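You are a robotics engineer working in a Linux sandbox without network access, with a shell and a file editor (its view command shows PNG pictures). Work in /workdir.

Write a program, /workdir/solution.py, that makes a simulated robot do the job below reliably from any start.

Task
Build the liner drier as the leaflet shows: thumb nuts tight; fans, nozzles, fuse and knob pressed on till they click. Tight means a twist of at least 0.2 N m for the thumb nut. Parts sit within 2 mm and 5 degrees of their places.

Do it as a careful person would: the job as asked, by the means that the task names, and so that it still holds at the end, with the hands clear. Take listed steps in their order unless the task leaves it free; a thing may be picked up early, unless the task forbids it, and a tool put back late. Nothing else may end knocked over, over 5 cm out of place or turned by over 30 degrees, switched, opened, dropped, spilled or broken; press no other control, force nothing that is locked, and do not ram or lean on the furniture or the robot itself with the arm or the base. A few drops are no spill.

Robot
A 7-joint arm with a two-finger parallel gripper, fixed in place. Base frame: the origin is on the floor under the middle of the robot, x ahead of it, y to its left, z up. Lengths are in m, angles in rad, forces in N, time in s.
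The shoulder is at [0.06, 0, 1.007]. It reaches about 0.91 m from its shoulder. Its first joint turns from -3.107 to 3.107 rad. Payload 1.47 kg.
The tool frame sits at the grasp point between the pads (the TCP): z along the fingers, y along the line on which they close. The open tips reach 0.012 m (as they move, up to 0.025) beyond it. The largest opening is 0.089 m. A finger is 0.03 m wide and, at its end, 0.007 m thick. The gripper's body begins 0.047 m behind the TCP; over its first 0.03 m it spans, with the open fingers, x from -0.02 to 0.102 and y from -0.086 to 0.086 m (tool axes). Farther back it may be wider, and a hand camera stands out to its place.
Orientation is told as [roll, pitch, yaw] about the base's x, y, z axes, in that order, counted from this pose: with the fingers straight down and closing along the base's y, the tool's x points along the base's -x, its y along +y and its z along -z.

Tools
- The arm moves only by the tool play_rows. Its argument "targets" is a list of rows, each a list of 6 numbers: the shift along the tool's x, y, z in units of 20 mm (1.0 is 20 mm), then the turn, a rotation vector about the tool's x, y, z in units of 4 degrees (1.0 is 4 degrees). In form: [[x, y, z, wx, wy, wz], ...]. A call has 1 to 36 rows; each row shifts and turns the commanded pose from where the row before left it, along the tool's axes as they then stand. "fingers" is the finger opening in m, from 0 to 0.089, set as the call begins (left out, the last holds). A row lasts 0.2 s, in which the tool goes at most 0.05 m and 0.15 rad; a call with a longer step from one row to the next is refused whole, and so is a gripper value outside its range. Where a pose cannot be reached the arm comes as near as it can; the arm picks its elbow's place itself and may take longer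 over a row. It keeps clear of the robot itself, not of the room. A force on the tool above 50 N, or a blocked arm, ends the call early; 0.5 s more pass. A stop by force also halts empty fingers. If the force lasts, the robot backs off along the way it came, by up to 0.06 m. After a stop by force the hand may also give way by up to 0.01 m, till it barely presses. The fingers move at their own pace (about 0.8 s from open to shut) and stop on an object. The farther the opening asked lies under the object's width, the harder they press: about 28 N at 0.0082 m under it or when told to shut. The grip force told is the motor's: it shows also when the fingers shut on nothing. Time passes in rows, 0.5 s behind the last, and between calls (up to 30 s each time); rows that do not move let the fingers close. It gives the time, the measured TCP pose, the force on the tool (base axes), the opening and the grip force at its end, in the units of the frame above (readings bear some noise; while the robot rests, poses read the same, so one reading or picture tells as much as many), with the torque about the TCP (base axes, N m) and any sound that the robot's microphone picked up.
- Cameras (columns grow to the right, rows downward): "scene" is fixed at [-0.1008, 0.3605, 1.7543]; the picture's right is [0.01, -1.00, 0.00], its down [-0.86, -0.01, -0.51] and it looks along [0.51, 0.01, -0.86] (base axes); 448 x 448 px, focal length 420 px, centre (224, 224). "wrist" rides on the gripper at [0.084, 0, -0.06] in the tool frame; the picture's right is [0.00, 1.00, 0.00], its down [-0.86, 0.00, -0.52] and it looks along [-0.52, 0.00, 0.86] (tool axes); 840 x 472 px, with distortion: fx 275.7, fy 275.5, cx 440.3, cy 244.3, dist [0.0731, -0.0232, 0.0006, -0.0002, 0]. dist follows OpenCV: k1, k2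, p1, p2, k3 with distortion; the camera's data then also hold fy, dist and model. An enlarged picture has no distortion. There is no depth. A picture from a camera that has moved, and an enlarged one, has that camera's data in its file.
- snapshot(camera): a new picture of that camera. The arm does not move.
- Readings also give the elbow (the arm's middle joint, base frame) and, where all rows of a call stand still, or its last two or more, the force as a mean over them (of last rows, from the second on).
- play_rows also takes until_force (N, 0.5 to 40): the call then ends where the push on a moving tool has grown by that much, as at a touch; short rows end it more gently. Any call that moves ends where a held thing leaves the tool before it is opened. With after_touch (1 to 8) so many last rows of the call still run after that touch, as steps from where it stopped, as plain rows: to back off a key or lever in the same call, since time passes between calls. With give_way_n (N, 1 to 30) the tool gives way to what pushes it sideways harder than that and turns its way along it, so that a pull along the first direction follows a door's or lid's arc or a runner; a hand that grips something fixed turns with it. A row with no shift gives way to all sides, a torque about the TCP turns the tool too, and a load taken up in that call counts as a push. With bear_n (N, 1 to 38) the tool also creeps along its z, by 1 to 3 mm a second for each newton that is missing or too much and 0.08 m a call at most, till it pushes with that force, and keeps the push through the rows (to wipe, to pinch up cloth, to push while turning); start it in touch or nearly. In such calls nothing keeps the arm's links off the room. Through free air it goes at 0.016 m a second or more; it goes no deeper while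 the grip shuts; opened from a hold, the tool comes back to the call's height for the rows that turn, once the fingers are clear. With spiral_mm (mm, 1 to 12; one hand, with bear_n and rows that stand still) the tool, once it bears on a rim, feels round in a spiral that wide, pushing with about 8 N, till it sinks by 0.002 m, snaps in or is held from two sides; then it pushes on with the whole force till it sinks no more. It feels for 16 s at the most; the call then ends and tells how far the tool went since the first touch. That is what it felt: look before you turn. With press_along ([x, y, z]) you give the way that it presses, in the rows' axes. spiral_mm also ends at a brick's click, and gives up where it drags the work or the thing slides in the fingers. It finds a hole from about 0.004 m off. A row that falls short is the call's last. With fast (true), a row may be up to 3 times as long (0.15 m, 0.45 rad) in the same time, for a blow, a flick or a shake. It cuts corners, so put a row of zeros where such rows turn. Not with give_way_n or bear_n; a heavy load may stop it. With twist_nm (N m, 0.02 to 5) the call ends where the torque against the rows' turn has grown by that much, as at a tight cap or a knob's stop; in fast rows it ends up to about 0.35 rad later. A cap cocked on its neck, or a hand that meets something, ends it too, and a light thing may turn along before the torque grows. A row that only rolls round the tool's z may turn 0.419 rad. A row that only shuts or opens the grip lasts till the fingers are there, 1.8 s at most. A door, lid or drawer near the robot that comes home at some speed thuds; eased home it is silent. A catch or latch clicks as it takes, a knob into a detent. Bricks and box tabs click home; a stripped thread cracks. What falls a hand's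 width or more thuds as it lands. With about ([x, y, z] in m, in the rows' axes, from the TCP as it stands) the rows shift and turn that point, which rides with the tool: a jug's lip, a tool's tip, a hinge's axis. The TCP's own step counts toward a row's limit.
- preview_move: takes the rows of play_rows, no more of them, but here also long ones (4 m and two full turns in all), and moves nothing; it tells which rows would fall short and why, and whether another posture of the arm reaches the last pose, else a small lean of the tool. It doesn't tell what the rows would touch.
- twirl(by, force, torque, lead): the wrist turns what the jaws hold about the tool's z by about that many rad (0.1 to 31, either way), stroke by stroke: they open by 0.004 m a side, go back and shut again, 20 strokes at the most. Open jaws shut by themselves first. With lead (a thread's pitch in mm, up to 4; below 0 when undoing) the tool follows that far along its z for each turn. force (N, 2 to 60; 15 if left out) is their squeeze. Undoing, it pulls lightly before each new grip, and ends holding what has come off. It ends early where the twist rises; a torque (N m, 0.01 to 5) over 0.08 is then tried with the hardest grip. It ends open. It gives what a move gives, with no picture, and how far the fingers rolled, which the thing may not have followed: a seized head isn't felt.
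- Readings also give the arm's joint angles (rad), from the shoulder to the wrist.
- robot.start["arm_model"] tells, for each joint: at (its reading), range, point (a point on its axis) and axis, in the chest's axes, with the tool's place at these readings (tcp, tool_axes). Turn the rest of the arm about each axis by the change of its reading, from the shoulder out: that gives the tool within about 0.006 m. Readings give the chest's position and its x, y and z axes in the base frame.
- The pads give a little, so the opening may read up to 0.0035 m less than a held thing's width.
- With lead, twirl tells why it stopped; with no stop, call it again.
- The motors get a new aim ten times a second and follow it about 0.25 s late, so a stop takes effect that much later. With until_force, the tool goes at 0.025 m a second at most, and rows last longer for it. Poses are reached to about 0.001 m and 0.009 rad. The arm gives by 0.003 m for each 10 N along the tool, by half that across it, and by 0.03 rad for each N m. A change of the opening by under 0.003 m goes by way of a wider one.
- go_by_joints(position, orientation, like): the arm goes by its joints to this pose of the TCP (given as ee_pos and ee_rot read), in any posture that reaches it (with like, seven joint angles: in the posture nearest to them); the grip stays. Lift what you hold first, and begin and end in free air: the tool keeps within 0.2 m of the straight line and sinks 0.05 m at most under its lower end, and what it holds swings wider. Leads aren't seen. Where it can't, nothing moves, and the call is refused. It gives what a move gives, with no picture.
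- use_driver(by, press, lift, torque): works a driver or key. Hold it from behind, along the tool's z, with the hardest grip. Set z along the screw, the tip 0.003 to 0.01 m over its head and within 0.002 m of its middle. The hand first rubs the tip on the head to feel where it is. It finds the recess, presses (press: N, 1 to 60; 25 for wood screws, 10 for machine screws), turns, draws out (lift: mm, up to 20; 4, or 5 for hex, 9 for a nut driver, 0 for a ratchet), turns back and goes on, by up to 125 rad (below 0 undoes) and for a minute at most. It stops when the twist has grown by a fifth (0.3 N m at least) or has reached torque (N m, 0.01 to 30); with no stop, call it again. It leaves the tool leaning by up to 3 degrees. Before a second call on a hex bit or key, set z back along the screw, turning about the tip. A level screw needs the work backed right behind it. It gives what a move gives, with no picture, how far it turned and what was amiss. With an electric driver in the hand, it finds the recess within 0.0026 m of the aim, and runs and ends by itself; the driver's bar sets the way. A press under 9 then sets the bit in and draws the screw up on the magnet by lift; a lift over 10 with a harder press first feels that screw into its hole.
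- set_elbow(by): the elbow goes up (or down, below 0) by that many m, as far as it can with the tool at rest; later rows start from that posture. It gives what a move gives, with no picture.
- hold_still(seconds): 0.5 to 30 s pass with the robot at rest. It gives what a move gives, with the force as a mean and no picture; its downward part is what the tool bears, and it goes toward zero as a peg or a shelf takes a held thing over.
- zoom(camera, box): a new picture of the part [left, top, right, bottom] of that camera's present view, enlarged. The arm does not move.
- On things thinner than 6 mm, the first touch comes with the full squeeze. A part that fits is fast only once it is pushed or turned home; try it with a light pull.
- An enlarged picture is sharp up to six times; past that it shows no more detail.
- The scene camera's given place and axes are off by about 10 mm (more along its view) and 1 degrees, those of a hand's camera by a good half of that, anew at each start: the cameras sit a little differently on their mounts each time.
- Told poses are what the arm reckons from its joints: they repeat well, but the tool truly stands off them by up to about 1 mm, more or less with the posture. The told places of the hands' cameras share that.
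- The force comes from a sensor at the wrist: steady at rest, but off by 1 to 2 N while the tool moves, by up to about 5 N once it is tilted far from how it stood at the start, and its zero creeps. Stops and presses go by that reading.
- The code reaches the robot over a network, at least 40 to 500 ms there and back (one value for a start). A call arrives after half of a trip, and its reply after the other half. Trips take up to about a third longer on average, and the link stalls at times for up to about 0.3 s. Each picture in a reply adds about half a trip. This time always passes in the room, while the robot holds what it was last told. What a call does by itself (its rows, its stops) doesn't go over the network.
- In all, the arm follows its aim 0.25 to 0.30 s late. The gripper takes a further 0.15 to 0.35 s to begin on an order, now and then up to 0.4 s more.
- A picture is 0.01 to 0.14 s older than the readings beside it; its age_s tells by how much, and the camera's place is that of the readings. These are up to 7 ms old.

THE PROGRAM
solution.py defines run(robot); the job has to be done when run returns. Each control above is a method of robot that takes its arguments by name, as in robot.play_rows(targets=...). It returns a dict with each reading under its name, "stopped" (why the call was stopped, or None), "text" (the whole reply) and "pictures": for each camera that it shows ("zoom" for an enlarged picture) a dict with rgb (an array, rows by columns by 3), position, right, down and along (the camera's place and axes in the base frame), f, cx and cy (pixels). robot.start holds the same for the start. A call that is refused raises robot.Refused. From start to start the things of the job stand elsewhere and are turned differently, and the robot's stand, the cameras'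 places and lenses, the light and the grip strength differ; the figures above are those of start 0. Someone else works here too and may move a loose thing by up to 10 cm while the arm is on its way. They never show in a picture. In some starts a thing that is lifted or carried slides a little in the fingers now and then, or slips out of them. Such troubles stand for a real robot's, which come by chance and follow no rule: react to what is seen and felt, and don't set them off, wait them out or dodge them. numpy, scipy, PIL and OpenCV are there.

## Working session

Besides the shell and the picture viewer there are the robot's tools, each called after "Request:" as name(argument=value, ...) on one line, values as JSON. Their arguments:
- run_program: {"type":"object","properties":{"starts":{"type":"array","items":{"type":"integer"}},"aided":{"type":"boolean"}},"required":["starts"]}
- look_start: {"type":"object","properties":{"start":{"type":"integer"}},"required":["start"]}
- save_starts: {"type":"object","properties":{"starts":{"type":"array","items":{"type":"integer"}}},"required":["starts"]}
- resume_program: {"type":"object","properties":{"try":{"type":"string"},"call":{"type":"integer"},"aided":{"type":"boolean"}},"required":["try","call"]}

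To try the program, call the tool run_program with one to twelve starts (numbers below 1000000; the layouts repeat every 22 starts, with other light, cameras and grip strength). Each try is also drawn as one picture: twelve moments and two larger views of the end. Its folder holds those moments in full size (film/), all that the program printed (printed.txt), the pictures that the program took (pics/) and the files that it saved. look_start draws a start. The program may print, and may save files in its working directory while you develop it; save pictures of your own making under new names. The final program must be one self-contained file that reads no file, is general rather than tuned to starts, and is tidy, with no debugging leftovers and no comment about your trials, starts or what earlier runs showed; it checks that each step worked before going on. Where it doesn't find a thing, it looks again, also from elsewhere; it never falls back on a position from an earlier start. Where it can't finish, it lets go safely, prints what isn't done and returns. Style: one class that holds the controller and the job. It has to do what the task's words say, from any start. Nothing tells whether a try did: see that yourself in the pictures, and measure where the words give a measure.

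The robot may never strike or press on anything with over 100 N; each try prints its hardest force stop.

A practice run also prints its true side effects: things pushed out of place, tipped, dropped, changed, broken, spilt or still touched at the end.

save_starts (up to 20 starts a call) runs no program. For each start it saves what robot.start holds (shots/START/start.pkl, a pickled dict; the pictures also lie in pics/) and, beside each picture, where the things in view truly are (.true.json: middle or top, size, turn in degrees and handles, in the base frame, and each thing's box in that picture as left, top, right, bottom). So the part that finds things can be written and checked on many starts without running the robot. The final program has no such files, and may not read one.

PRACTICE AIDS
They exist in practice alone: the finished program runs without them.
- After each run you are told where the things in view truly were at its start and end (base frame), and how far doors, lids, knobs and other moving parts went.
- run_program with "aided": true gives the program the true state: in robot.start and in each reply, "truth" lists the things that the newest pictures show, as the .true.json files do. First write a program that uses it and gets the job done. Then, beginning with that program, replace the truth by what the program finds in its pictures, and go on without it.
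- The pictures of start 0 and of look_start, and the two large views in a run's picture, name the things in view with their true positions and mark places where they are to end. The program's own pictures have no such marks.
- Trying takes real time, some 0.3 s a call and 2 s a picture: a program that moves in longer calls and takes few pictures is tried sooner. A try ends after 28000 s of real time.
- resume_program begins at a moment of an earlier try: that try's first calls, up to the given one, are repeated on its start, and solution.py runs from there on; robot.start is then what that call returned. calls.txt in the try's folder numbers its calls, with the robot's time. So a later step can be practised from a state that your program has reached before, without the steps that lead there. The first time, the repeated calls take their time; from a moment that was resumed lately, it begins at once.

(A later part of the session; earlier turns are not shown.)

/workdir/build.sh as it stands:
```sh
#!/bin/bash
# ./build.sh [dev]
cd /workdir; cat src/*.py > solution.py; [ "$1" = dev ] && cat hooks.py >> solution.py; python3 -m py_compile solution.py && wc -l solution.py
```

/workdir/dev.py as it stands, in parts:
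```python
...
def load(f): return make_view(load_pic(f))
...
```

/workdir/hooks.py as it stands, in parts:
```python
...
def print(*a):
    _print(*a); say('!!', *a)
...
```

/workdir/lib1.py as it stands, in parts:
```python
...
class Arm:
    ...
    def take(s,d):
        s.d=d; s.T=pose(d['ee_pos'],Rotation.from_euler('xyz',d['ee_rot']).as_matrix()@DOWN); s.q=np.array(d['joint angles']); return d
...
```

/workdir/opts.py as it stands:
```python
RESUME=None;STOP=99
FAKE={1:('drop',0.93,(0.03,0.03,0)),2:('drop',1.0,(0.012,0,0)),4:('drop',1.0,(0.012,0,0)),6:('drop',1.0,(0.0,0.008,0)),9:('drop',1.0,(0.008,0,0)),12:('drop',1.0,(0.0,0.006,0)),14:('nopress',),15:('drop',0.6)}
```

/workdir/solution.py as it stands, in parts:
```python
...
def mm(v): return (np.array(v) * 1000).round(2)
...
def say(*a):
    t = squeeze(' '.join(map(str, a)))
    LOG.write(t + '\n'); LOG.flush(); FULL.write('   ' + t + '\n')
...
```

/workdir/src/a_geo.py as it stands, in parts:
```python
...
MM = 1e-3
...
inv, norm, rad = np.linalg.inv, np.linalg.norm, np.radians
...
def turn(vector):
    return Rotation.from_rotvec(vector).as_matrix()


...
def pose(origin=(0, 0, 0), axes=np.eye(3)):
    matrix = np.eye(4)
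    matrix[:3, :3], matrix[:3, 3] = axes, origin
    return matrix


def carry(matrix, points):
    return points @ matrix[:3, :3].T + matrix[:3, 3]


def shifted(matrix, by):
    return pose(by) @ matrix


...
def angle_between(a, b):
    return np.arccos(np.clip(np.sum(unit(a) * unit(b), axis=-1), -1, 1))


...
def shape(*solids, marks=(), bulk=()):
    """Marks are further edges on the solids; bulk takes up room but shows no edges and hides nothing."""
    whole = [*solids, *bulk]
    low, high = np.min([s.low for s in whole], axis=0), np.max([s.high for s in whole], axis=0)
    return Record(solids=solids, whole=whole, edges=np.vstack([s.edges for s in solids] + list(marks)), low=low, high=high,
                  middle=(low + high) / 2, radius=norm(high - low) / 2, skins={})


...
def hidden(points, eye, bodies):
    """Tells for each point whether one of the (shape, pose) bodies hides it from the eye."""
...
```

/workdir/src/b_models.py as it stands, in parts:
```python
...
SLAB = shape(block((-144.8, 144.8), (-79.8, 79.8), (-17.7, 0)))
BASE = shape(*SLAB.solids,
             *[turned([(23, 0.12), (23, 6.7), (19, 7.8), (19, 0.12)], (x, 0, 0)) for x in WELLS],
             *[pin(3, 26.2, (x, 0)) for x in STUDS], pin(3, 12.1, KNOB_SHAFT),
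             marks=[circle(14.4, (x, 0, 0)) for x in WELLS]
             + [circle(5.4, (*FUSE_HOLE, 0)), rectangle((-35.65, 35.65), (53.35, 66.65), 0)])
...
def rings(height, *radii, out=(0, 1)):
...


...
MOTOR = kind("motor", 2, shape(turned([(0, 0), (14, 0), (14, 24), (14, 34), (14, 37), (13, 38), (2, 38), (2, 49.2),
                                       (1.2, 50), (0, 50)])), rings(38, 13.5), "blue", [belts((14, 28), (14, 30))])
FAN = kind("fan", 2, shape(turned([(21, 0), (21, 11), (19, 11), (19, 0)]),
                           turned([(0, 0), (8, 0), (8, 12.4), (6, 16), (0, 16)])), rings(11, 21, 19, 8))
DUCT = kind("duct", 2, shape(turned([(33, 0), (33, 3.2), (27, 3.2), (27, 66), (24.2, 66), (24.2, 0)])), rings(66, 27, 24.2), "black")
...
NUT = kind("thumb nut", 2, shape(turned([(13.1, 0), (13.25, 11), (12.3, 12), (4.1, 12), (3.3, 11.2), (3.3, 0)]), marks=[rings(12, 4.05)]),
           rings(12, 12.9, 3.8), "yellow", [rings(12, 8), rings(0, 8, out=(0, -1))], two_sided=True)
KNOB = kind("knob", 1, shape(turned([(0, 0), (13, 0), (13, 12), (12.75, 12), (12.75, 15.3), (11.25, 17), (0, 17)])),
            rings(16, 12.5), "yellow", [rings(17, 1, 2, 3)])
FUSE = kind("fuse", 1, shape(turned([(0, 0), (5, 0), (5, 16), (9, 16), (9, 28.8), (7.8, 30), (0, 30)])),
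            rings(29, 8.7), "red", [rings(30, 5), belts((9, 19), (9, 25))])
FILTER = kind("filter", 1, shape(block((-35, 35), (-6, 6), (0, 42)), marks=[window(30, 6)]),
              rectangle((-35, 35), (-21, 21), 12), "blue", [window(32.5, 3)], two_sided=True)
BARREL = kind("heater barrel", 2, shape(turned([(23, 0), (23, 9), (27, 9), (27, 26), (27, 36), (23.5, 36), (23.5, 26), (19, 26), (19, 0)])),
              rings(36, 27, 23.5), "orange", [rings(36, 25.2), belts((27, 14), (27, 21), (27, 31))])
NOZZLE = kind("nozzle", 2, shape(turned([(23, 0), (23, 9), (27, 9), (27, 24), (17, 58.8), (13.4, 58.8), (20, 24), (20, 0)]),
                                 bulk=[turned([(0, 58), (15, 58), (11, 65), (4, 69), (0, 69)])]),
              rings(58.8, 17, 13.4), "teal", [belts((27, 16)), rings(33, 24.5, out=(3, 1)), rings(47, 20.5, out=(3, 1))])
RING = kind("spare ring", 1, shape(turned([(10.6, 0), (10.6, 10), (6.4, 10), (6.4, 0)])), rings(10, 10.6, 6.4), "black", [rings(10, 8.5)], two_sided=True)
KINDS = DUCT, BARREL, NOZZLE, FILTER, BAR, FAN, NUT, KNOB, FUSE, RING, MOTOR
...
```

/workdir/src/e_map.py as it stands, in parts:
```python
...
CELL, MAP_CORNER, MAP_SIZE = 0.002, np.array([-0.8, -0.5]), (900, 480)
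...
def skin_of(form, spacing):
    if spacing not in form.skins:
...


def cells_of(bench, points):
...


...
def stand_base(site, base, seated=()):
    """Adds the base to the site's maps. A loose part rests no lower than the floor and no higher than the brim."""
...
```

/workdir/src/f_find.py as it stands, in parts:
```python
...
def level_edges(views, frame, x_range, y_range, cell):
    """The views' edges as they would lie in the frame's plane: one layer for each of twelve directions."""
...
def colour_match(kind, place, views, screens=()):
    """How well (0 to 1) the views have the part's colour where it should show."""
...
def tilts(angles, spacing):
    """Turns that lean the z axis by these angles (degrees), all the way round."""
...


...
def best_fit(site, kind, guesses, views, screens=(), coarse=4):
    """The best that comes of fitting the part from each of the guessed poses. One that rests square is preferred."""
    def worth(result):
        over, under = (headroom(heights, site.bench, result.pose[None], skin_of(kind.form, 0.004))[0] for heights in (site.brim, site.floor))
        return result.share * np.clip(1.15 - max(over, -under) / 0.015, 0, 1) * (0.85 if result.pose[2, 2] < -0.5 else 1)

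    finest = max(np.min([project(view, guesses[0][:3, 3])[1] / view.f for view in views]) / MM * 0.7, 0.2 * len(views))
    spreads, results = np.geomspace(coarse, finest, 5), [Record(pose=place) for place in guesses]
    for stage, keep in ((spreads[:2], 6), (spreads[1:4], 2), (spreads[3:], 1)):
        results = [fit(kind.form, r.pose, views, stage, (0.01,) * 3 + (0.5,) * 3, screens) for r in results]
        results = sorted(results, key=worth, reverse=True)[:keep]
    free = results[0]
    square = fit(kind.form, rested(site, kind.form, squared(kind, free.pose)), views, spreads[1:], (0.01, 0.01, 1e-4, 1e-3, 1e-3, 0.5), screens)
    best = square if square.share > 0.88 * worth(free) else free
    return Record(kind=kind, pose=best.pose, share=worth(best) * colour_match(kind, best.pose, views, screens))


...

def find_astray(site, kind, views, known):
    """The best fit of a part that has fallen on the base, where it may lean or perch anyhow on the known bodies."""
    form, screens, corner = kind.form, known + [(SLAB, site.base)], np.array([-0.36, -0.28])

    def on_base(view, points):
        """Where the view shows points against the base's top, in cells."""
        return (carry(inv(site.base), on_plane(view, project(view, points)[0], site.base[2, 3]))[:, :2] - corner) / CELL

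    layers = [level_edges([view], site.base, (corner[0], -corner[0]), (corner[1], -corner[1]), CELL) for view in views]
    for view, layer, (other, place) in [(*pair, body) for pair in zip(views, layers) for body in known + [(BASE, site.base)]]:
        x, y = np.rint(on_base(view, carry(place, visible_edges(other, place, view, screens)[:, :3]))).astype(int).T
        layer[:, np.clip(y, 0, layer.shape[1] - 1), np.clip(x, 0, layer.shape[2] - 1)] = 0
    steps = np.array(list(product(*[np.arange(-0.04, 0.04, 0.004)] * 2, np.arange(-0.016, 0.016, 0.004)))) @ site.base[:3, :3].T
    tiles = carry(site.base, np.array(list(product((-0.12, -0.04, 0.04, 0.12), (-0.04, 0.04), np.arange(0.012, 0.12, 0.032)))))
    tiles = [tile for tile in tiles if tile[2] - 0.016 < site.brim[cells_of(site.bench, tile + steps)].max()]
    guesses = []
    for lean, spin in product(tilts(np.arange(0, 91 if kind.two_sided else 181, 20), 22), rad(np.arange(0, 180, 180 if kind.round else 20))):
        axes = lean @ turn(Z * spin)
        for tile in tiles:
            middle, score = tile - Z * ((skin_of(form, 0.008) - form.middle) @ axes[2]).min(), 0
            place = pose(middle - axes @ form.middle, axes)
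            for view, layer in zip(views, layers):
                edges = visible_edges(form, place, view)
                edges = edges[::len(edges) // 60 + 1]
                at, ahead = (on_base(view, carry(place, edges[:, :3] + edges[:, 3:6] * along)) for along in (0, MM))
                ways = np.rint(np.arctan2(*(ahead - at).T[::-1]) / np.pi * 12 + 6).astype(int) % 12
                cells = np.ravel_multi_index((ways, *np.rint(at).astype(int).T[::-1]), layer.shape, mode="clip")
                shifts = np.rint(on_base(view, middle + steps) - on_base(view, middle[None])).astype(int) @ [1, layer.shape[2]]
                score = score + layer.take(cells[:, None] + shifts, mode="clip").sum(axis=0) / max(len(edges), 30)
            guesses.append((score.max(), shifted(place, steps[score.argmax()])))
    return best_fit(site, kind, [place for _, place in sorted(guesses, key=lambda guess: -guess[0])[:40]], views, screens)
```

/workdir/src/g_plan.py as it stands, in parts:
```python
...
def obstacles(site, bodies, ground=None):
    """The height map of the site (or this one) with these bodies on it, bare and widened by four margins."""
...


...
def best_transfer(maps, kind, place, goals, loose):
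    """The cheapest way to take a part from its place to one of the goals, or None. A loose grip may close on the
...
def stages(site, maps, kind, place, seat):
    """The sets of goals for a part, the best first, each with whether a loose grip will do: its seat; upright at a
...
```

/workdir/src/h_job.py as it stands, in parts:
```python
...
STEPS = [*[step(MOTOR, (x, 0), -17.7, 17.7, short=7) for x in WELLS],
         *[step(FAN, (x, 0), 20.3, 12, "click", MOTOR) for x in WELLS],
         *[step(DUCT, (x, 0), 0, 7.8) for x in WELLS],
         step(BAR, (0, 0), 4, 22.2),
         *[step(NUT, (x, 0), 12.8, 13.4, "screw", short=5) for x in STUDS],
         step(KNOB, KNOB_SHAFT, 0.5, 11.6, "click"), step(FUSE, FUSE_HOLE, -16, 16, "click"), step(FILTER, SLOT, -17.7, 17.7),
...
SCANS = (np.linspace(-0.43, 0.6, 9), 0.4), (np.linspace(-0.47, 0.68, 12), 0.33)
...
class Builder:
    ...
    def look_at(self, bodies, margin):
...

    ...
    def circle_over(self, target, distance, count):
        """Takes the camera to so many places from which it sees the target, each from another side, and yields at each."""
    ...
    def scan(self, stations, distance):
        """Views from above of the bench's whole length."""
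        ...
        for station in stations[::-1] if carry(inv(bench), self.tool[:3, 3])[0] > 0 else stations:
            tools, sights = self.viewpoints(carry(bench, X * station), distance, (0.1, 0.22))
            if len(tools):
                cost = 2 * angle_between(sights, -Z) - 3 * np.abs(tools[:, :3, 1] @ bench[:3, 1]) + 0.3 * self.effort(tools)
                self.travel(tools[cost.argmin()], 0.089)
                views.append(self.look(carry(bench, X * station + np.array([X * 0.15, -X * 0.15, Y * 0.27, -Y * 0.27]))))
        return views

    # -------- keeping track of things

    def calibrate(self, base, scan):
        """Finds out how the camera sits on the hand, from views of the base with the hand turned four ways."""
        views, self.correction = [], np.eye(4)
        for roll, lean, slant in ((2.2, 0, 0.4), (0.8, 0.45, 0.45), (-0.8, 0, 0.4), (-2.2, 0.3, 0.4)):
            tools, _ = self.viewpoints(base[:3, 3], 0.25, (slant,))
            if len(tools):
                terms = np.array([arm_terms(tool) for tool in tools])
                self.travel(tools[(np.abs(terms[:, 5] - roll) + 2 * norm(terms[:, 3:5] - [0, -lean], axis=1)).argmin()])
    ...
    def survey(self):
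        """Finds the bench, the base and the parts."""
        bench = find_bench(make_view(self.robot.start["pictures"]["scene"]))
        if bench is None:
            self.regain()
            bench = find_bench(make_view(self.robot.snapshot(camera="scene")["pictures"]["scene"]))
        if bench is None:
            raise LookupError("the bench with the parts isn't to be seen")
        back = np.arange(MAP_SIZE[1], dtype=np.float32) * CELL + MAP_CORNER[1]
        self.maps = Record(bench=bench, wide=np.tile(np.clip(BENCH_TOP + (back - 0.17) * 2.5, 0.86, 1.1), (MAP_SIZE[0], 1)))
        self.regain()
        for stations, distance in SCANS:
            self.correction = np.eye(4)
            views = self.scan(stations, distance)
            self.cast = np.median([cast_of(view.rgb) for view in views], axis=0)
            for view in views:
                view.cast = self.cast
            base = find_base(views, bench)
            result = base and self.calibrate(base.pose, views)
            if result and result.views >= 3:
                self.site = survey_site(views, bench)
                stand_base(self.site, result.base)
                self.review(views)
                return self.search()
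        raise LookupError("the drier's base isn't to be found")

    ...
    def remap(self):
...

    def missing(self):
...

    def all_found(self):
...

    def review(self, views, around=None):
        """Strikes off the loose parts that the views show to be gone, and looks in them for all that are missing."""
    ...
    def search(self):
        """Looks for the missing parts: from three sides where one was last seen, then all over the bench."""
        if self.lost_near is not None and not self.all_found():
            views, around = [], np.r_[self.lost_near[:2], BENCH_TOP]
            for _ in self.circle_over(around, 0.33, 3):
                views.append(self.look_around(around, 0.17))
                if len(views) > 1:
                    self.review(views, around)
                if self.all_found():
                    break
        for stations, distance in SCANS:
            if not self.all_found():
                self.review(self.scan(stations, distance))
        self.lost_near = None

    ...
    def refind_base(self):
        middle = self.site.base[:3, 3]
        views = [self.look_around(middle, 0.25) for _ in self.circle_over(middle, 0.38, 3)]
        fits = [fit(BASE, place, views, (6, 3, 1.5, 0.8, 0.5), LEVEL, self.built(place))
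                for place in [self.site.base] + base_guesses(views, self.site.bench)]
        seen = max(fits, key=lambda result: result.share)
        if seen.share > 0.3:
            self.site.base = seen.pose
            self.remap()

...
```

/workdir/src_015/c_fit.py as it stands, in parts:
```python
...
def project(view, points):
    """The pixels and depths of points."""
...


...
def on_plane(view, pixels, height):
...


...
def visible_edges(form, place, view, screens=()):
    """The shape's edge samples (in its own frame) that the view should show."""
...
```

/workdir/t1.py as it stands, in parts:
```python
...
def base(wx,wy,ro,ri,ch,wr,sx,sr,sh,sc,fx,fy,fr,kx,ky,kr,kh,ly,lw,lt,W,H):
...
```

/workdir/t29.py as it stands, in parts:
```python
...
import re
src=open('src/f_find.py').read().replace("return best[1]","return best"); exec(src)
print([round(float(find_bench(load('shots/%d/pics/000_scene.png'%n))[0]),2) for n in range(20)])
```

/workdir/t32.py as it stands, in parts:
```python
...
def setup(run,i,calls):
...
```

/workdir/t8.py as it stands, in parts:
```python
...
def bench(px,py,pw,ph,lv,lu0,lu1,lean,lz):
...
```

View /workdir/v/a.png

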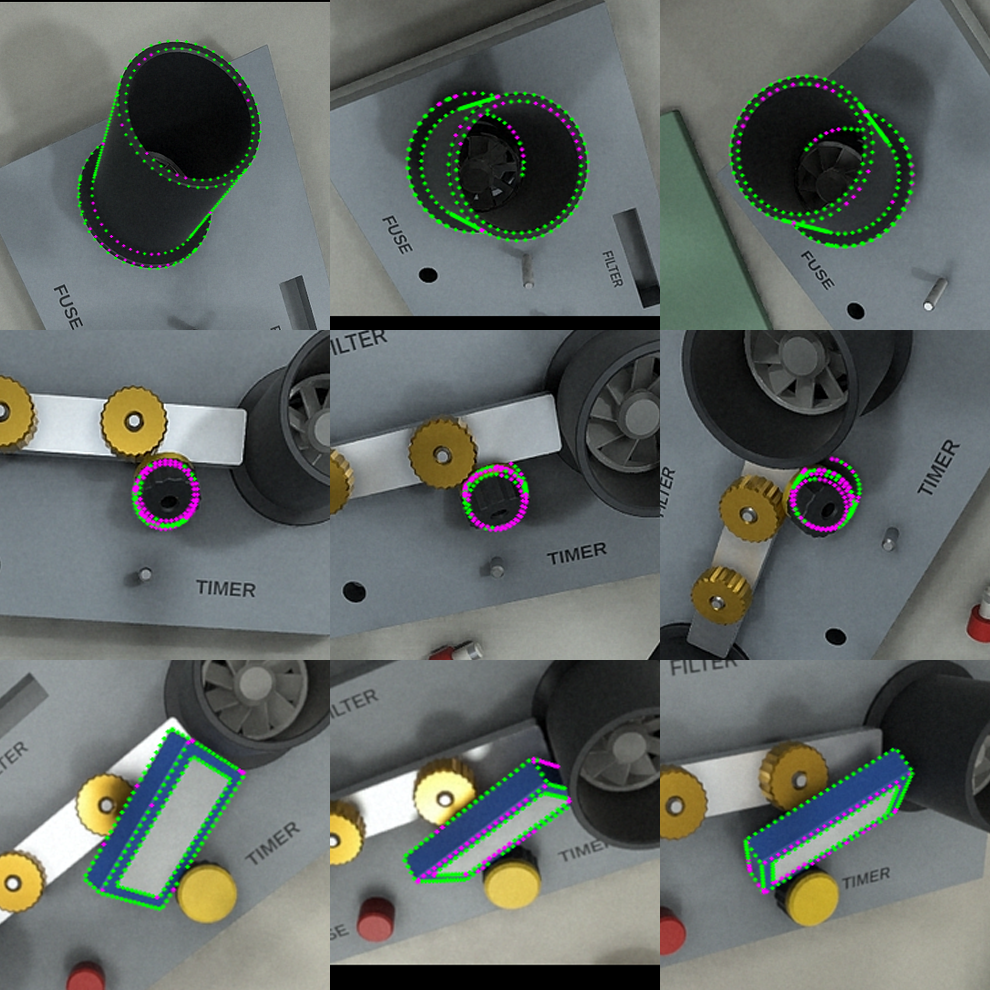

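```bash
cd /workdir && cat t15.py | head -30; OMP_NUM_THREADS=1 python3 t15.py 0 1 2 3 4 5 6 7 8 10 11 15 16 19 > v/t15_before.txt 2>&1; python3 - <<'E'
p='src/f_find.py'; s=open(p).read()
def rep(a,b):
    global s
    assert s.count(a)==1,(s.count(a),a)
    s=s.replace(a,b)
rep("""        return result.share * np.clip(1.15 - max(over, -under) / 0.015, 0, 1) * (0.85 if result.pose[2, 2] < -0.5 else 1)
""","""        return result.share * np.clip(1.15 - max(over, -under) / 0.015, 0, 1) * (0.85 if result.pose[2, 2] < -0.5 else 1)

    def rank(result):
        return worth(result) * (0.5 + 0.5 * colour_match(kind, result.pose, views, screens))
""")
rep("results = sorted(results, key=worth, reverse=True)[:keep]","results = sorted(results, key=rank, reverse=True)[:keep]")
rep("best = square if square.share > 0.88 * worth(free) else free","best = square if rank(square) > 0.88 * rank(free) else free")
open(p,'w').write(s)
p='src/b_models.py'; s=open(p).read()
rep("(11.25, 17), (0, 17)])),\n","(11.25, 17), (0, 17)]), marks=[rings(0, 3.1, out=(0, -1))]),\n")
open(p,'w').write(s)
E
OMP_NUM_THREADS=1 python3 t32.py
```

```text
from dev import *
FR=pickle.load(open('v/frames.pkl','rb'))
for n in map(int,sys.argv[1:]):
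    d=getc(n); V=d['views']; cast=np.median([cast_of(w.rgb) for w in V],0)
    for v in V: v.cast=cast
    tr=truths(d['truth']); t0=time.time()
    site=survey_site(V,d['bench']); stand_base(site,d['B']); t1=time.time()
    P=find_parts(site,V,{k.name:k.count for k in KINDS},[],shifted(site.bench,Z*.004),(-0.5,0.7),(-0.22,0.28))
    out=[]
    for k in KINDS:
        o=[]
        for p in P:
            if p.kind is k:
                c=carry(p.pose,k.form.middle); e,tt=min([(norm(c-t['centre'])*1000,t['tilt']) for kk,t in tr if kk is k],default=(-1,0))
                ti=np.degrees(angle_between(p.pose[:3,2],Z))
                o.append('%.2f'%p.share+(' e%d'%e if e>3 else '')+(' %d°/%d'%(ti,tt) if abs(ti-tt)>4 else ''))
        out.append(k.name[:3]+':'+','.join(o)+(' MISSING' if len(o)<k.count else ''))
    print(n,'t%.0f+%.0f'%(t1-t0,time.time()-t1),'b',((site.bench-FR[n])[:2,3]*1000).round(0),[(carry(inv(site.bench),p[:3,3])[:2]*1000).round(0).tolist() for f,p in site.tall],*out)
    pickle.dump((site.bench,site.bare_floor,site.bare_fixed,[(p.kind.name,p.pose,p.share) for p in P]),open('v/parts%d.pkl'%n,'wb'))
duct share 0.81 [-109.3595   13.2698   48.3628] tilt 29.112545309902597 cpu 6.052405118
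knob share 0.56 [ 41.4996 -22.4119  14.2355] tilt 126.43487262221952 cpu 9.277035538
filter share 0.69 [ 39.2733 -22.2663  20.3472] tilt 44.390308943430895 cpu 31.138841294000002
```

```bash
cd /workdir && (OMP_NUM_THREADS=1 python3 t15.py 0 1 2 3 4 5 6 > v/a1.txt 2>&1 & OMP_NUM_THREADS=1 python3 t15.py 7 8 10 11 15 16 19 > v/a2.txt 2>&1; wait); cat v/a1.txt v/a2.txt > v/t15_after.txt; python3 - <<'E'
import re
A=open('/workdir/v/t15_before.txt').read().splitlines(); B=open('/workdir/v/t15_after.txt').read().splitlines()
for a,b in zip(A,B):
    f=lambda l:dict(re.findall(r'(\w{3}):(.*?)(?= \w{3}:|$)',l))
    x,y=f(a),f(b); print(a.split()[:2],b.split()[1],[(k,x[k],y[k]) for k in x if x[k]!=y[k]], 'MISSING' in b)
E
cat > t33.py <<'E'
from t32 import *
for run,i,calls,kind in (('019',4,(195,197,199),DUCT),('019',9,(515,517,519),KNOB),('018',11,(536,538,540),FILTER)):
    site,views,built,loose=setup(run,i,calls)
    p=pickle.load(open('v/astray_%s.pkl'%kind.name,'rb'))
    maps=obstacles(site,built+[b for b in loose if b[0] is not kind.form]); t=time.process_time()
    for n,ch in enumerate(stages(site,maps,kind,p,site.base@STEPS[i].seat)):
        r=best_transfer(maps,kind,p,*ch)
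        if r: print(kind.name,'stage',n,r.cost,r.final,r.loose,np.degrees(angle_between((r.start@r.grip)[:3,2],-Z))); break
    else: print(kind.name,'no plan')
    if kind is KNOB:
        for k in (FUSE,NUT,MOTOR,BARREL,NOZZLE,FAN,DUCT):
            r=find_astray(site,k,views,built+[(KNOB.form,p)]); print('  false',k.name,'%.2f'%r.share,(carry(inv(site.base),r.pose[:3,3])*1000).round())
E
OMP_NUM_THREADS=1 python3 t33.py
```

```text
['0', 't1+11'] t2+14 [] False
['1', 't1+8'] t2+10 [] False
['2', 't1+14'] t2+20 [] False
['3', 't1+8'] t2+12 [] False
['4', 't1+8'] t2+11 [] False
['5', 't1+7'] t2+10 [] False
['6', 't1+8'] t2+11 [] False
['7', 't1+10'] t2+12 [] False
['8', 't1+7'] t2+9 [] False
['10', 't1+8'] t2+11 [] False
['11', 't1+10'] t2+14 [] False
['15', 't1+9'] t2+12 [] False
['16', 't1+8'] t2+10 [] False
['19', 't1+9'] t2+13 [] False
duct stage 0 0.541923608572241 True False 29.112545309902597
knob stage 3 1.6474811554427378 False True 23.99953257848025
  false fuse 0.48 [43. -7. 15.]
  false thumb nut 0.70 [ 42. -24.   0.]
  false motor 0.53 [-89.  -3.  53.]
  false heater barrel 0.39 [96.  2. 15.]
  false nozzle 0.40 [100.  -1.  73.]
  false fan 0.67 [100.  -0.  20.]
  false duct 0.74 [-98.   1.   0.]
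filter stage 2 4.613200010123763 False True 18.807468495515764
```

```bash
cd /workdir && python3 - <<'E'
p='src/f_find.py'; s=open(p).read()
a=s.index("def find_astray")
s=s[:a]+'''def find_astray(site, kind, views, known):
    """Looks for a part that has fallen on the base, where it may lean or perch anyhow on the known bodies. Gives it or None."""
    form, screens, half = kind.form, known + [(SLAB, site.base)], np.array([0.36, 0.28])

    def cells(view, points):
        """Where the view shows the points against the base's top."""
        return (carry(inv(site.base), on_plane(view, project(view, points)[0], site.base[2, 3]))[:, :2] + half) / CELL

    def strange_edges(view):
        layers = level_edges([view], site.base, (-half[0], half[0]), (-half[1], half[1]), CELL)
        points = np.vstack([carry(place, visible_edges(other, place, view, screens)[:, :3]) for other, place in known + [(BASE, site.base)]])
        x, y = np.rint(np.clip(cells(view, points), 0, 2 * half / CELL - 1)).astype(int).T
        layers[:, y, x] = 0
        return layers

    def scores(view, layers, place):
        """How well the part's edges would match after each of the steps."""
        edges, middle = visible_edges(form, place, view), carry(place, form.middle)
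        edges = edges[::len(edges) // 60 + 1]
        at, ahead = (cells(view, carry(place, edges[:, :3] + edges[:, 3:6] * along)) for along in (0, MM))
        ways = np.rint(np.arctan2(*(ahead - at).T[::-1]) / np.pi * 12 + 6).astype(int) % 12
        index = np.ravel_multi_index((ways, *np.rint(at).astype(int).T[::-1]), layers.shape, mode="clip")
        shifts = np.rint(cells(view, middle + steps) - cells(view, middle[None])).astype(int) @ [1, layers.shape[2]]
        return layers.take(index[:, None] + shifts, mode="clip").sum(axis=0) / max(len(edges), 30)

    def apart(place):
        """Tells whether the part would lie in the open, not within or behind a known body."""
        sunk = [hidden(carry(place, edges[:, :3] - 1.2 * MM * edges[:, 6:]), view.camera[:3, 3], screens)
                for view in views for edges in [visible_edges(form, place, view)]]
        twins = [norm(carry(at, form.middle) - carry(place, form.middle)) for other, at in known if other is form]
        return np.concatenate([[True], *sunk]).mean() < 0.3 and min(twins, default=1) > 0.012

    steps = np.array(list(product(*[np.arange(-0.04, 0.04, 0.004)] * 2, np.arange(-0.016, 0.016, 0.004)))) @ site.base[:3, :3].T
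    tiles = carry(site.base, np.array(list(product((-0.12, -0.04, 0.04, 0.12), (-0.04, 0.04), np.arange(0.012, 0.12, 0.032)))))
    tiles = [tile for tile in tiles if tile[2] - 0.016 < site.brim[cells_of(site.bench, tile + steps)].max()]
    attitudes = [lean @ turn(Z * spin) for lean in tilts(np.arange(0, 91 if kind.two_sided else 181, 20), 22)
                 for spin in rad(np.arange(0, 180, 180 if kind.round else 20))]
    edges_seen, guesses = [(view, strange_edges(view)) for view in views], []
    for axes, tile in product(attitudes, tiles):
        place = pose(tile - axes @ form.middle - Z * ((skin_of(form, 0.008) - form.middle) @ axes[2]).min(), axes)
        total = sum(scores(view, layers, place) for view, layers in edges_seen)
        guesses.append((total.max(), shifted(place, steps[total.argmax()])))
    guesses = list(islice(filter(apart, [place for _, place in sorted(guesses, key=lambda guess: -guess[0])]), 40))
    part = guesses and best_fit(site, kind, guesses, views, screens)
    return part if part and part.share > 0.47 and apart(part.pose) else None


'''
open(p,'w').write(s)
p='src/h_job.py'; s=open(p).read()
def rep(a,b):
    global s
    assert s.count(a)==1,(s.count(a),a)
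    s=s.replace(a,b)
rep('''from three sides where one was last seen, then all over the bench."""''','''from three sides where one was last seen, then on the base, then all over the bench."""''')
rep("""        for stations, distance in SCANS:
            if not self.all_found():
                self.review(self.scan(stations, distance))
""","""        if self.lost_near is not None and not self.all_found():
            views = self.views_of_work(3)
            for kind in KINDS:
                part = kind is not RING and self.missing()[kind.name] and find_astray(self.site, kind, views, self.bodies())
                self.loose += [part] if part else []
            self.remap()
        for stations, distance in SCANS:
            if not self.all_found():
                self.review(self.scan(stations, distance))
""")
rep("""    # -------- keeping track of things
""","""    def views_of_work(self, count):
        \"\"\"Views from so many sides of the base and what is built on it.\"\"\"
        bodies = self.built(self.site.base) + [(SLAB, self.site.base)]
        return [self.look_at(bodies, 0.02) for _ in self.circle_over(self.site.base[:3, 3], 0.3, count)]

    # -------- keeping track of things
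""")
rep("""        middle = self.site.base[:3, 3]
        views = [self.look_at(self.built(self.site.base) + [(SLAB, self.site.base)], 0.005) for _ in self.circle_over(middle, 0.3, 2)]
""","""        views = self.views_of_work(2)
""")
open(p,'w').write(s)
E
cat > t33.py <<'E'
from t32 import *
def show(r,site): return 'none' if not r else '%.2f %s'%(r.share,(carry(inv(site.base),r.pose[:3,3])*1000).round())
if sys.argv[1]=='a':
  for run,i,calls,kind in (('019',4,(195,197,199),DUCT),('019',9,(515,517,519),KNOB),('018',11,(536,538,540),FILTER)):
    site,views,built,loose=setup(run,i,calls)
    r=find_astray(site,kind,views,built); print(kind.name,show(r,site),flush=True)
    for k in {DUCT.name:(MOTOR,FAN,DUCT),KNOB.name:(FUSE,NUT,BARREL,NOZZLE,DUCT),FILTER.name:(KNOB,FUSE,NUT)}[kind.name]:
        print('  false',k.name,show(find_astray(site,k,views,built+[(kind.form,r.pose)]),site),flush=True)
else:
  for run in ('017_start15','016_start0'):
    R=sorted(glob.glob('/workdir/runs/%s*'%run))[-1]
    calls=[int(l.split()[0]) for l in open(R+'/calls.txt') if 'zoom' in l][-2:]
    site,views,built,loose=setup(run,15,calls); built.append((NOZZLE.form,site.base@STEPS[15].seat)); stand_base(site,site.base,built)
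    for k in (FUSE,NUT,KNOB,BARREL,NOZZLE): print(run,'false',k.name,show(find_astray(site,k,views,built),site),flush=True)
E
(OMP_NUM_THREADS=1 python3 t33.py a > v/a1.txt 2>&1 & OMP_NUM_THREADS=1 python3 t33.py b > v/a2.txt 2>&1; wait); cat v/a1.txt v/a2.txt
```

```text
duct 0.81 [-101.   -0.   20.]
  false motor none
  false fan none
  false duct none
knob 0.56 [ 43. -29.  19.]
  false fuse none
  false thumb nut none
  false heater barrel none
  false nozzle none
  false duct none
filter 0.69 [ 45. -36.   5.]
  false knob none
  false fuse none
  false thumb nut none
017_start15 false fuse none
017_start15 false thumb nut none
017_start15 false knob none
017_start15 false heater barrel none
017_start15 false nozzle none
016_start0 false fuse none
016_start0 false thumb nut 0.51 [-106.   40.   99.]
016_start0 false knob none
016_start0 false heater barrel none
016_start0 false nozzle none
```

```bash
cd /workdir && printf 'RESUME=None;STOP=99\nFAKE={}\n' > opts.py && cat >> hooks2.py <<'E'
_fa0 = find_astray
def find_astray(site, kind, *a):
    r = _fa0(site, kind, *a)
    say('ASTRAY', kind.name, r and ('%.2f' % r.share, mm(carry(inv(site.base), r.pose[:3, 3])).round().tolist(), round(np.degrees(angle_between(r.pose[:3, 2], Z)))))
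    return r
E
./build.sh dev && python3 -m pyflakes solution.py 2>/dev/null | head
```

```text
1858 solution.py
```

Request:
run_program(starts=[23,29,33,38])

```text
start 23: the program ran to its end; ended at 1378 s after 588 calls; force stops 0; side effects: none; picture: runs/020_start23/film.png
truly, at the start (base frame, m): liner drier base middle [0.361, 0.361, 0.775], turned -45.0 degrees; fan motor middle [0.154, 0.314, 0.765], turned 99.0 degrees; air duct middle [0.106, 0.638, 0.781], turned -132.0 degrees; heater barrel middle [0.159, 0.471, 0.766], turned 170.0 degrees; fan motor middle [0.54, 0.328, 0.754], turned -129.0 degrees; air duct middle [0.497, 0.436, 0.773], turned 78.0 degrees; heater barrel middle [0.587, 0.095, 0.766], turned -121.0 degrees; clamp bar middle [0.498, 0.0, 0.752], turned -176.0 degrees; air filter middle [0.05, 0.508, 0.754], turned -43.0 degrees; fan middle [0.317, 0.207, 0.748], turned -31.0 degrees; nozzle middle [0.138, 0.712, 0.782], turned -48.0 degrees; thumb nut middle [0.205, 0.675, 0.754], turned -37.0 degrees; fan middle [0.356, 0.146, 0.748], turned 178.0 degrees; nozzle middle [0.653, -0.028, 0.774], turned 13.0 degrees; thumb nut middle [0.229, 0.261, 0.746], turned -41.0 degrees; timer knob middle [0.73, 0.111, 0.753], turned 48.0 degrees
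truly, at the end (base frame, m): liner drier base middle [0.36, 0.36, 0.775], turned -45.0 degrees; air duct middle [0.29, 0.43, 0.818], turned -164.0 degrees; heater barrel middle [0.29, 0.43, 0.861], turned 148.0 degrees; air duct middle [0.43, 0.289, 0.818], turned 81.0 degrees; heater barrel middle [0.429, 0.289, 0.861], turned -67.0 degrees; clamp bar middle [0.36, 0.359, 0.793], turned -45.0 degrees; air filter middle [0.403, 0.402, 0.788], turned 135.0 degrees; nozzle middle [0.429, 0.289, 0.906], turned -98.0 degrees; thumb nut middle [0.342, 0.378, 0.804], turned -95.0 degrees; nozzle middle [0.291, 0.43, 0.906], turned 68.0 degrees; thumb nut middle [0.378, 0.341, 0.804], turned -122.0 degrees; timer knob middle [0.343, 0.294, 0.794], turned 69.0 degrees; fuse carrier middle [0.294, 0.344, 0.784], turned 93.0 degrees; spindle thumb nut middle [0.658, 0.375, 0.849], turned -45.0 degrees; clamp flange middle [0.658, 0.375, 0.837], turned -45.0 degrees; new pad middle [0.658, 0.375, 0.82], turned -45.0 degrees
motor: the part has slipped out of the fingers
heater barrel: the part has slipped out of the fingers
heater barrel: the part has slipped out of the fingers
All parts of the liner drier are in place.

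start 29: the program ran to its end; ended at 266 s after 128 calls; force stops 0; side effects: none; picture: runs/020_start29/film.png
truly, at the start (base frame, m): liner drier base middle [0.468, 0.409, 0.775], turned -42.0 degrees; fan motor middle [0.578, 0.491, 0.765], turned -1.0 degrees; air duct middle [0.309, 0.549, 0.781], turned -96.0 degrees; heater barrel middle [0.209, 0.591, 0.766], turned 144.0 degrees; fan motor middle [0.757, 0.306, 0.754], turned -40.0 degrees; air duct middle [0.422, 0.2, 0.773], turned 25.0 degrees; heater barrel middle [0.689, 0.206, 0.766], turned 105.0 degrees; clamp bar middle [0.718, 0.057, 0.752], turned -65.0 degrees; air filter middle [0.15, 0.551, 0.754], turned -49.0 degrees; fan middle [0.259, 0.356, 0.748], turned 110.0 degrees; nozzle middle [0.257, 0.759, 0.782], turned -166.0 degrees; thumb nut middle [0.403, 0.624, 0.752], turned 56.0 degrees; fan middle [0.639, 0.279, 0.756], turned -127.0 degrees; nozzle middle [0.822, 0.145, 0.782], turned 40.0 degrees; thumb nut middle [0.671, 0.352, 0.752], turned -135.0 degrees; timer knob middle [0.646, 0.008, 0.756], turned 75.0 degrees
truly, at the end (base frame, m): liner drier base middle [0.468, 0.409, 0.775], turned -42.0 degrees; fan motor middle [0.394, 0.476, 0.792], turned 4.0 degrees; air duct middle [0.309, 0.549, 0.781], turned -96.0 degrees; heater barrel middle [0.209, 0.591, 0.766], turned 144.0 degrees; fan motor middle [0.681, 0.21, 0.795], turned -145.0 degrees; air duct middle [0.422, 0.2, 0.773], turned 25.0 degrees; heater barrel middle [0.686, 0.196, 0.766], turned 82.0 degrees; clamp bar middle [0.718, 0.057, 0.752], turned -65.0 degrees; air filter middle [0.15, 0.551, 0.754], turned -49.0 degrees; fan middle [0.259, 0.356, 0.748], turned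 110.0 degrees; nozzle middle [0.257, 0.759, 0.782], turned -166.0 degrees; thumb nut middle [0.403, 0.624, 0.752], turned 56.0 degrees; fan middle [0.639, 0.279, 0.756], turned -127.0 degrees; nozzle middle [0.822, 0.145, 0.782], turned 40.0 degrees; thumb nut middle [0.671, 0.352, 0.752], turned -135.0 degrees; timer knob middle [0.646, 0.008, 0.756], turned 75.0 degrees
motor: the part has slipped out of the fingers
Stopped: no motor is to be found.
Not in place: motor, fan, fan, duct, duct, clamp bar, thumb nut, thumb nut, knob, fuse, filter, heater barrel, heater barrel, nozzle, nozzle.

start 33: the program ran to its end; ended at 5703 s after 718 calls; force stops 0; side effects: none; picture: runs/020_start33/film.png
truly, at the start (base frame, m): liner drier base middle [0.537, 0.032, 0.775], turned 18.0 degrees; fan motor middle [0.358, 0.258, 0.765], turned 149.0 degrees; air duct middle [0.627, 0.343, 0.781], turned -89.0 degrees; heater barrel middle [0.533, 0.342, 0.766], turned -89.0 degrees; fan motor middle [0.376, -0.302, 0.765], turned -51.0 degrees; air duct middle [0.571, -0.239, 0.781], turned -68.0 degrees; heater barrel middle [0.469, -0.321, 0.766], turned -67.0 degrees; clamp bar middle [0.419, -0.173, 0.752], turned -117.0 degrees; air filter middle [0.436, 0.361, 0.754], turned -89.0 degrees; fan middle [0.448, 0.493, 0.748], turned -63.0 degrees; nozzle middle [0.594, 0.429, 0.782], turned -89.0 degrees; thumb nut middle [0.7, 0.391, 0.746], turned -137.0 degrees; fan middle [0.558, -0.467, 0.748], turned -34.0 degrees; nozzle middle [0.635, -0.395, 0.779], turned 71.0 degrees; thumb nut middle [0.679, -0.172, 0.752], turned 162.0 degrees; timer knob middle [0.453, -0.419, 0.748], turned -115.0 degrees
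truly, at the end (base frame, m): liner drier base middle [0.536, 0.032, 0.775], turned 18.0 degrees; air duct middle [0.632, 0.063, 0.818], turned -120.0 degrees; heater barrel middle [0.631, 0.064, 0.861], turned -118.0 degrees; air duct middle [0.442, 0.001, 0.818], turned -47.0 degrees; heater barrel middle [0.442, 0.001, 0.861], turned -29.0 degrees; clamp bar middle [0.536, 0.033, 0.793], turned -162.0 degrees; air filter middle [0.518, 0.09, 0.788], turned 18.0 degrees; fan middle [0.631, 0.064, 0.813], turned -146.0 degrees; nozzle middle [0.443, 0.001, 0.906], turned -123.0 degrees; thumb nut middle [0.512, 0.024, 0.804], turned 83.0 degrees; nozzle middle [0.631, 0.064, 0.906], turned 155.0 degrees; thumb nut middle [0.561, 0.04, 0.804], turned -20.0 degrees; timer knob middle [0.588, -0.012, 0.794], turned -42.0 degrees; fuse carrier middle [0.521, -0.034, 0.784], turned 157.0 degrees; spindle thumb nut middle [0.78, -0.15, 0.849], turned -90.0 degrees; clamp flange middle [0.78, -0.15, 0.837], turned -90.0 degrees
thumb nut: the part has slipped out of the fingers
thumb nut: the arm didn't get where it was sent
thumb nut: the arm didn't get where it was sent
thumb nut: the arm didn't get where it was sent
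thumb nut: the arm didn't get where it was sent
thumb nut: the arm didn't get where it was sent
thumb nut: the arm didn't get where it was sent
thumb nut: the arm didn't get where it was sent
thumb nut: the arm didn't get where it was sent
thumb nut: the arm didn't get where it was sent
thumb nut: the arm didn't get where it was sent
knob: the arm didn't get where it was sent
filter: the part has slipped out of the fingers
filter: the part has swung in the fingers
All parts of the liner drier are in place.
Not heard to click or felt to be tight: thumb nut.

start 38: the program ran to its end; ended at 1197 s after 518 calls; force stops 0; side effects: none; picture: runs/020_start38/film.png
truly, at the start (base frame, m): liner drier base middle [0.537, 0.325, 0.775], turned -45.0 degrees; fan motor middle [0.434, 0.16, 0.765], turned 165.0 degrees; air duct middle [0.34, 0.295, 0.773], turned 41.0 degrees; heater barrel middle [0.372, 0.491, 0.766], turned 128.0 degrees; fan motor middle [0.729, 0.308, 0.765], turned -50.0 degrees; air duct middle [0.742, 0.166, 0.781], turned 169.0 degrees; heater barrel middle [0.577, 0.051, 0.763], turned -164.0 degrees; clamp bar middle [0.843, -0.064, 0.749], turned -72.0 degrees; air filter middle [0.224, 0.472, 0.754], turned -45.0 degrees; fan middle [0.587, 0.467, 0.748], turned -40.0 degrees; nozzle middle [0.388, 0.634, 0.782], turned -5.0 degrees; thumb nut middle [0.719, 0.394, 0.746], turned 74.0 degrees; fan middle [0.496, 0.132, 0.748], turned 119.0 degrees; nozzle middle [0.901, 0.057, 0.779], turned 50.0 degrees; thumb nut middle [0.736, -0.129, 0.746], turned 119.0 degrees; timer knob middle [0.718, 0.013, 0.756], turned -67.0 degrees
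truly, at the end (base frame, m): 
All parts of the liner drier are in place.
```

```bash
cd /workdir; ./S 020 | cut -c1-3500
```

```text
## 020_start23
 scan 19; [0 mot @30] sp; [1 mot @55] plan0.40L r0.59 l0; put down 72; plan3.04 r0.42 l50; put down 90; #102 row 7: the held thing left the tool; !! motor: the part has slipped out of the fingers; review 106 gone [] new [('motor', 0.51, [236.0, 574.0, 748.0], 0)] missing []; MOVED share 0.11 [0. -0. 0.] [-0. -0. 0.] tilt 0.0; review 116 gone [] new [('motor', 0.48, [198.0, 616.0, 748.0], 0)] missing []; sp; [2 fan @139] touch*; b8[-1,-2,7]; [3 fan @163] touch*; b8[-1,-2,8]; [7 thu @261] sp; tw; tw; tw; tw!; [8 thu @292] plan0.62 r0.31 l4; put down 309; sp; tw; tw; tw!; [9 kno @340] plan1.71 r0.68 l30; plan1.95 r0.69 l10; LOW base share 0.47; sp*; b8[0,-2,8]; [10 fus @370] sp*; b8[-1,-2,8]; [11 fil @398] plan3.79 r0.52 l31; plan4.75 r0.51 l24; put down 417; plan4.74 r0.61 l54; SLID share 0.58 [-4.4 0.7 0.6] [-0.1 -9.9 -0.3]; put down 436; sp; [13 hea @480] #491 row 9: the held thing left the tool; !! heater barrel: the part has slipped out of the fingers; review 495 gone [] new [('heater barrel', 0.62, [592.0, 132.0, 748.0], 0)] missing []; #504 row 4: the held thing left the tool; !! heater barrel: the part has slipped out of the fingers; review 508 gone [] new [('heater barrel', 0.6, [590.0, 139.0, 748.0], 0)] missing []; [14 noz @529] SLID share 0.65 [-0.2 0.9 10.5] [-0.9 1. 0. ]; sp*; b8[-1,-1,7]; [15 noz @556] sp*; b8[-1,-2,7]; !! All parts of the liner drier are in place.; end cpu 87;
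## 020_start29
 scan 19; [0 mot @28] INSERT FAILED at call 49; [1 mot @61] plan1.39L r0.75 l9; #72 row 19: the held thing left the tool; !! motor: the part has slipped out of the fingers; review 76 gone ['heater barrel'] new [('heater barrel', 0.47, [687.0, 196.0, 748.0], 0)] missing ['motor']; review 78 gone [] new [] missing ['motor']; ASTRAY motor None; scan 102; review 102 gone [] new [] missing ['motor']; scan 126; review 126 gone [] new [] missing ['motor']; !! Stopped: no motor is to be found.; !! Not in place: motor, fan, fan, duct, duct, clamp bar, thumb nut, thumb nut, knob, fuse, filter, heater barrel, heater barrel, nozzle, nozzle.; end cpu 60;
## 020_start33
 scan 19; [2 fan @74] touch*; b8[-2,0,8]; [3 fan @100] sp*; b8[-2,0,7]; [7 thu @195] plan1.56 r0.75 l14; put down 211; tw; tw; tw!; [8 thu @240] plan3.63 r0.65 l13; !! thumb nut: the part has slipped out of the fingers; review 253 gone [] new [('thumb nut', 0.57, [698.0, -225.0, 740.0], 0)] missing []; plan1.84 r0.67 l9; put down 269; sp; tw; tw; tw; tw; tw; tw; MAKE FAST 299; #300  {'out of reach, approached as far as the arm can': 'row 7 (row 7: joint 7 at its end (1 is at the shoulder); short by 0.0 m and 0; !! thumb nut: the arm didn't get where it was sent; MAKE FAST 305; tw; tw; tw; tw; tw; tw; MAKE FAST 316; #317  {'out of reach, approached as far as the arm can': 'row 8 (row 8: joint 7 at its end (1 is at the shoulder); short by 0.0 m and 0; !! thumb nut: the arm didn't get where it was sent; MAKE FAST 322; tw; tw; tw; tw; tw; tw; MAKE FAST 333; #334  {'out of reach, approached as far as the arm can': 'row 8 (row 8: joint 7 at its end (1 is at the shoulder); short by 0.0 m and 0; !! thumb nut: the arm didn't get where it was sent; MAKE FAST 339; tw; tw; tw; tw; tw; tw; MAKE FAST 350; #351  {'out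 of reach, approached as far as the arm can': 'row 8 (row 8: joint 7 at its end (1 is at the shoulder); short by 0.0 m and 0; !! thumb nut: the arm didn't get where it was sent; MAKE FAST 356; tw; tw; tw; tw; tw; tw; MAKE FAST 367; #368  {'out of reach, approached as far as the arm can': 'row 8 (row 8: joint 7 at its end (1 is at the shoulder); short by 0.0 m and 0; !! thumb nut: the arm didn't get where it was sent; MAKE FAST 373; tw; tw; tw; tw; tw; tw; MAKE FAST 384; #385  {'out of reach, approached as far as the arm can': 'row 8 (row 8: joint 7 at its end (1 is at the shoulder); short by 0.0 m and 0; !! thumb nut: the arm didn't get where it was sent; MAKE FAST 390; tw; tw; tw; tw; tw; tw; MAKE FAST 401; #402  {'out of reach, approached as far as the arm can': 'row 8 (row 8: joint 7 at its end (1 is at the shoulder); short by 0.0 m and 0; !! thumb nut: the arm didn't get where it was sent; MAKE FAST 407; tw; tw; tw; tw; tw; tw; MAKE FAST 418; #419  {'out of reach, approached as far as the arm can': 'row 8 (row 8: joint 7 at its end (1 is at the shoulder); short by 0.001 m and; !! thumb nut: the arm didn't get where it was sent; MAKE FAST 424; tw; tw; tw; tw; tw; tw; MAKE FAST 435; #436  {'out of reach, approached as far as the arm can': 'row 8 (row 8: joint 7 at its end (1 is at the shoulder); short by 0.0 m and 0; !! thumb nut: the arm didn't get where it was sent; MAKE FAST 441; tw; tw; tw; tw; tw; tw; MAKE FAST 452; #453  {'out of reach, approached as far as the arm can': 'row 8 (row 8: joint 7 at its end (1 is at the shoulder); short by 0.0 m and 0; !! thumb nut: the arm didn't get where it was sent; MAKE FAST 458; tw; tw; tw; tw; tw the grip shut on nothing; MAKE FAST 469; tw; tw; tw; tw; tw; tw; [9 kno @480] #481  {'out of reach, approached as far as the arm can':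 'row 9 (row 9: joint 7 at its end (1 is at the shoulder); short by 0.009 m and; #482  {'out of reach, approached as far as the arm can': 'row 1 (row 1: joint 7 at its end (1 is at the shoulder); short by 0.013 m and; !! knob: the arm didn't get where it was sent; sp*; b8[-2,0,7]; [10 fus @509] b8[-3,0,6]; b12[-2,0,10]; b16[-2,0,14]*; [11 fil @538] plan3.57 r0.51 l24; plan4.75 r0.51 l24; SLID share 0.29 [-4.8 0.1 -4. ] [-0.8 -12.6 -0.7]; #553 row 1: the held thing left the tool; !! filter: the part has slipped out of the fingers; review 557 gone [] new [('filter', 0.69,
## 020_start38
 scan 20; [2 fan @73] touch*; b8[-2,-1,7]; [3 fan @99] sp*; b8[-2,-1,7]; [6 cla @169] plan2.60L r0.78 l15; MOVED share 0.82 [0.57 0.01 -2.56] [1.5 -3.1 0.2] tilt 3.4; plan3.12L r0.77 l12; plan3.69 r0.77 l17; plan2.86L r0.78 l18; plan2.93L r0.77 l13; plan2.96 r0.77 l14; plan4.30 r0.77 l21; plan3.11L r0.78 l28; plan3.22L r0.77 l19; plan3.70 r0.77 l18; plan2.76L r0.77 l17; SLID share 0.69 [0.2 0. -0. ] [4.3 -0.4 1.8]; [7 thu @227] sp; tw; tw; tw!; [8 thu @255] plan1.66 r0.77 l18; put down 271; sp; tw; tw; tw!; [9 kno @301] touch*; b8[-1,-1,7]; [10 fus @327] plan1.04 r0.72 l0; b8[-1,0,6]; b12[-2,0,9]*; [11 fil @356] plan3.98 r0.51 l24; put down 372; sp; [13 hea @420] LOW base share 0.50; [14 noz @443] sp*; b8[-2,-2,7]; [15 noz @470] plan2.56 r0.83 l33; put down 486; sp*; b8[-2,-1,7]; !! All parts of the liner drier are in place.; end cpu 132;
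```

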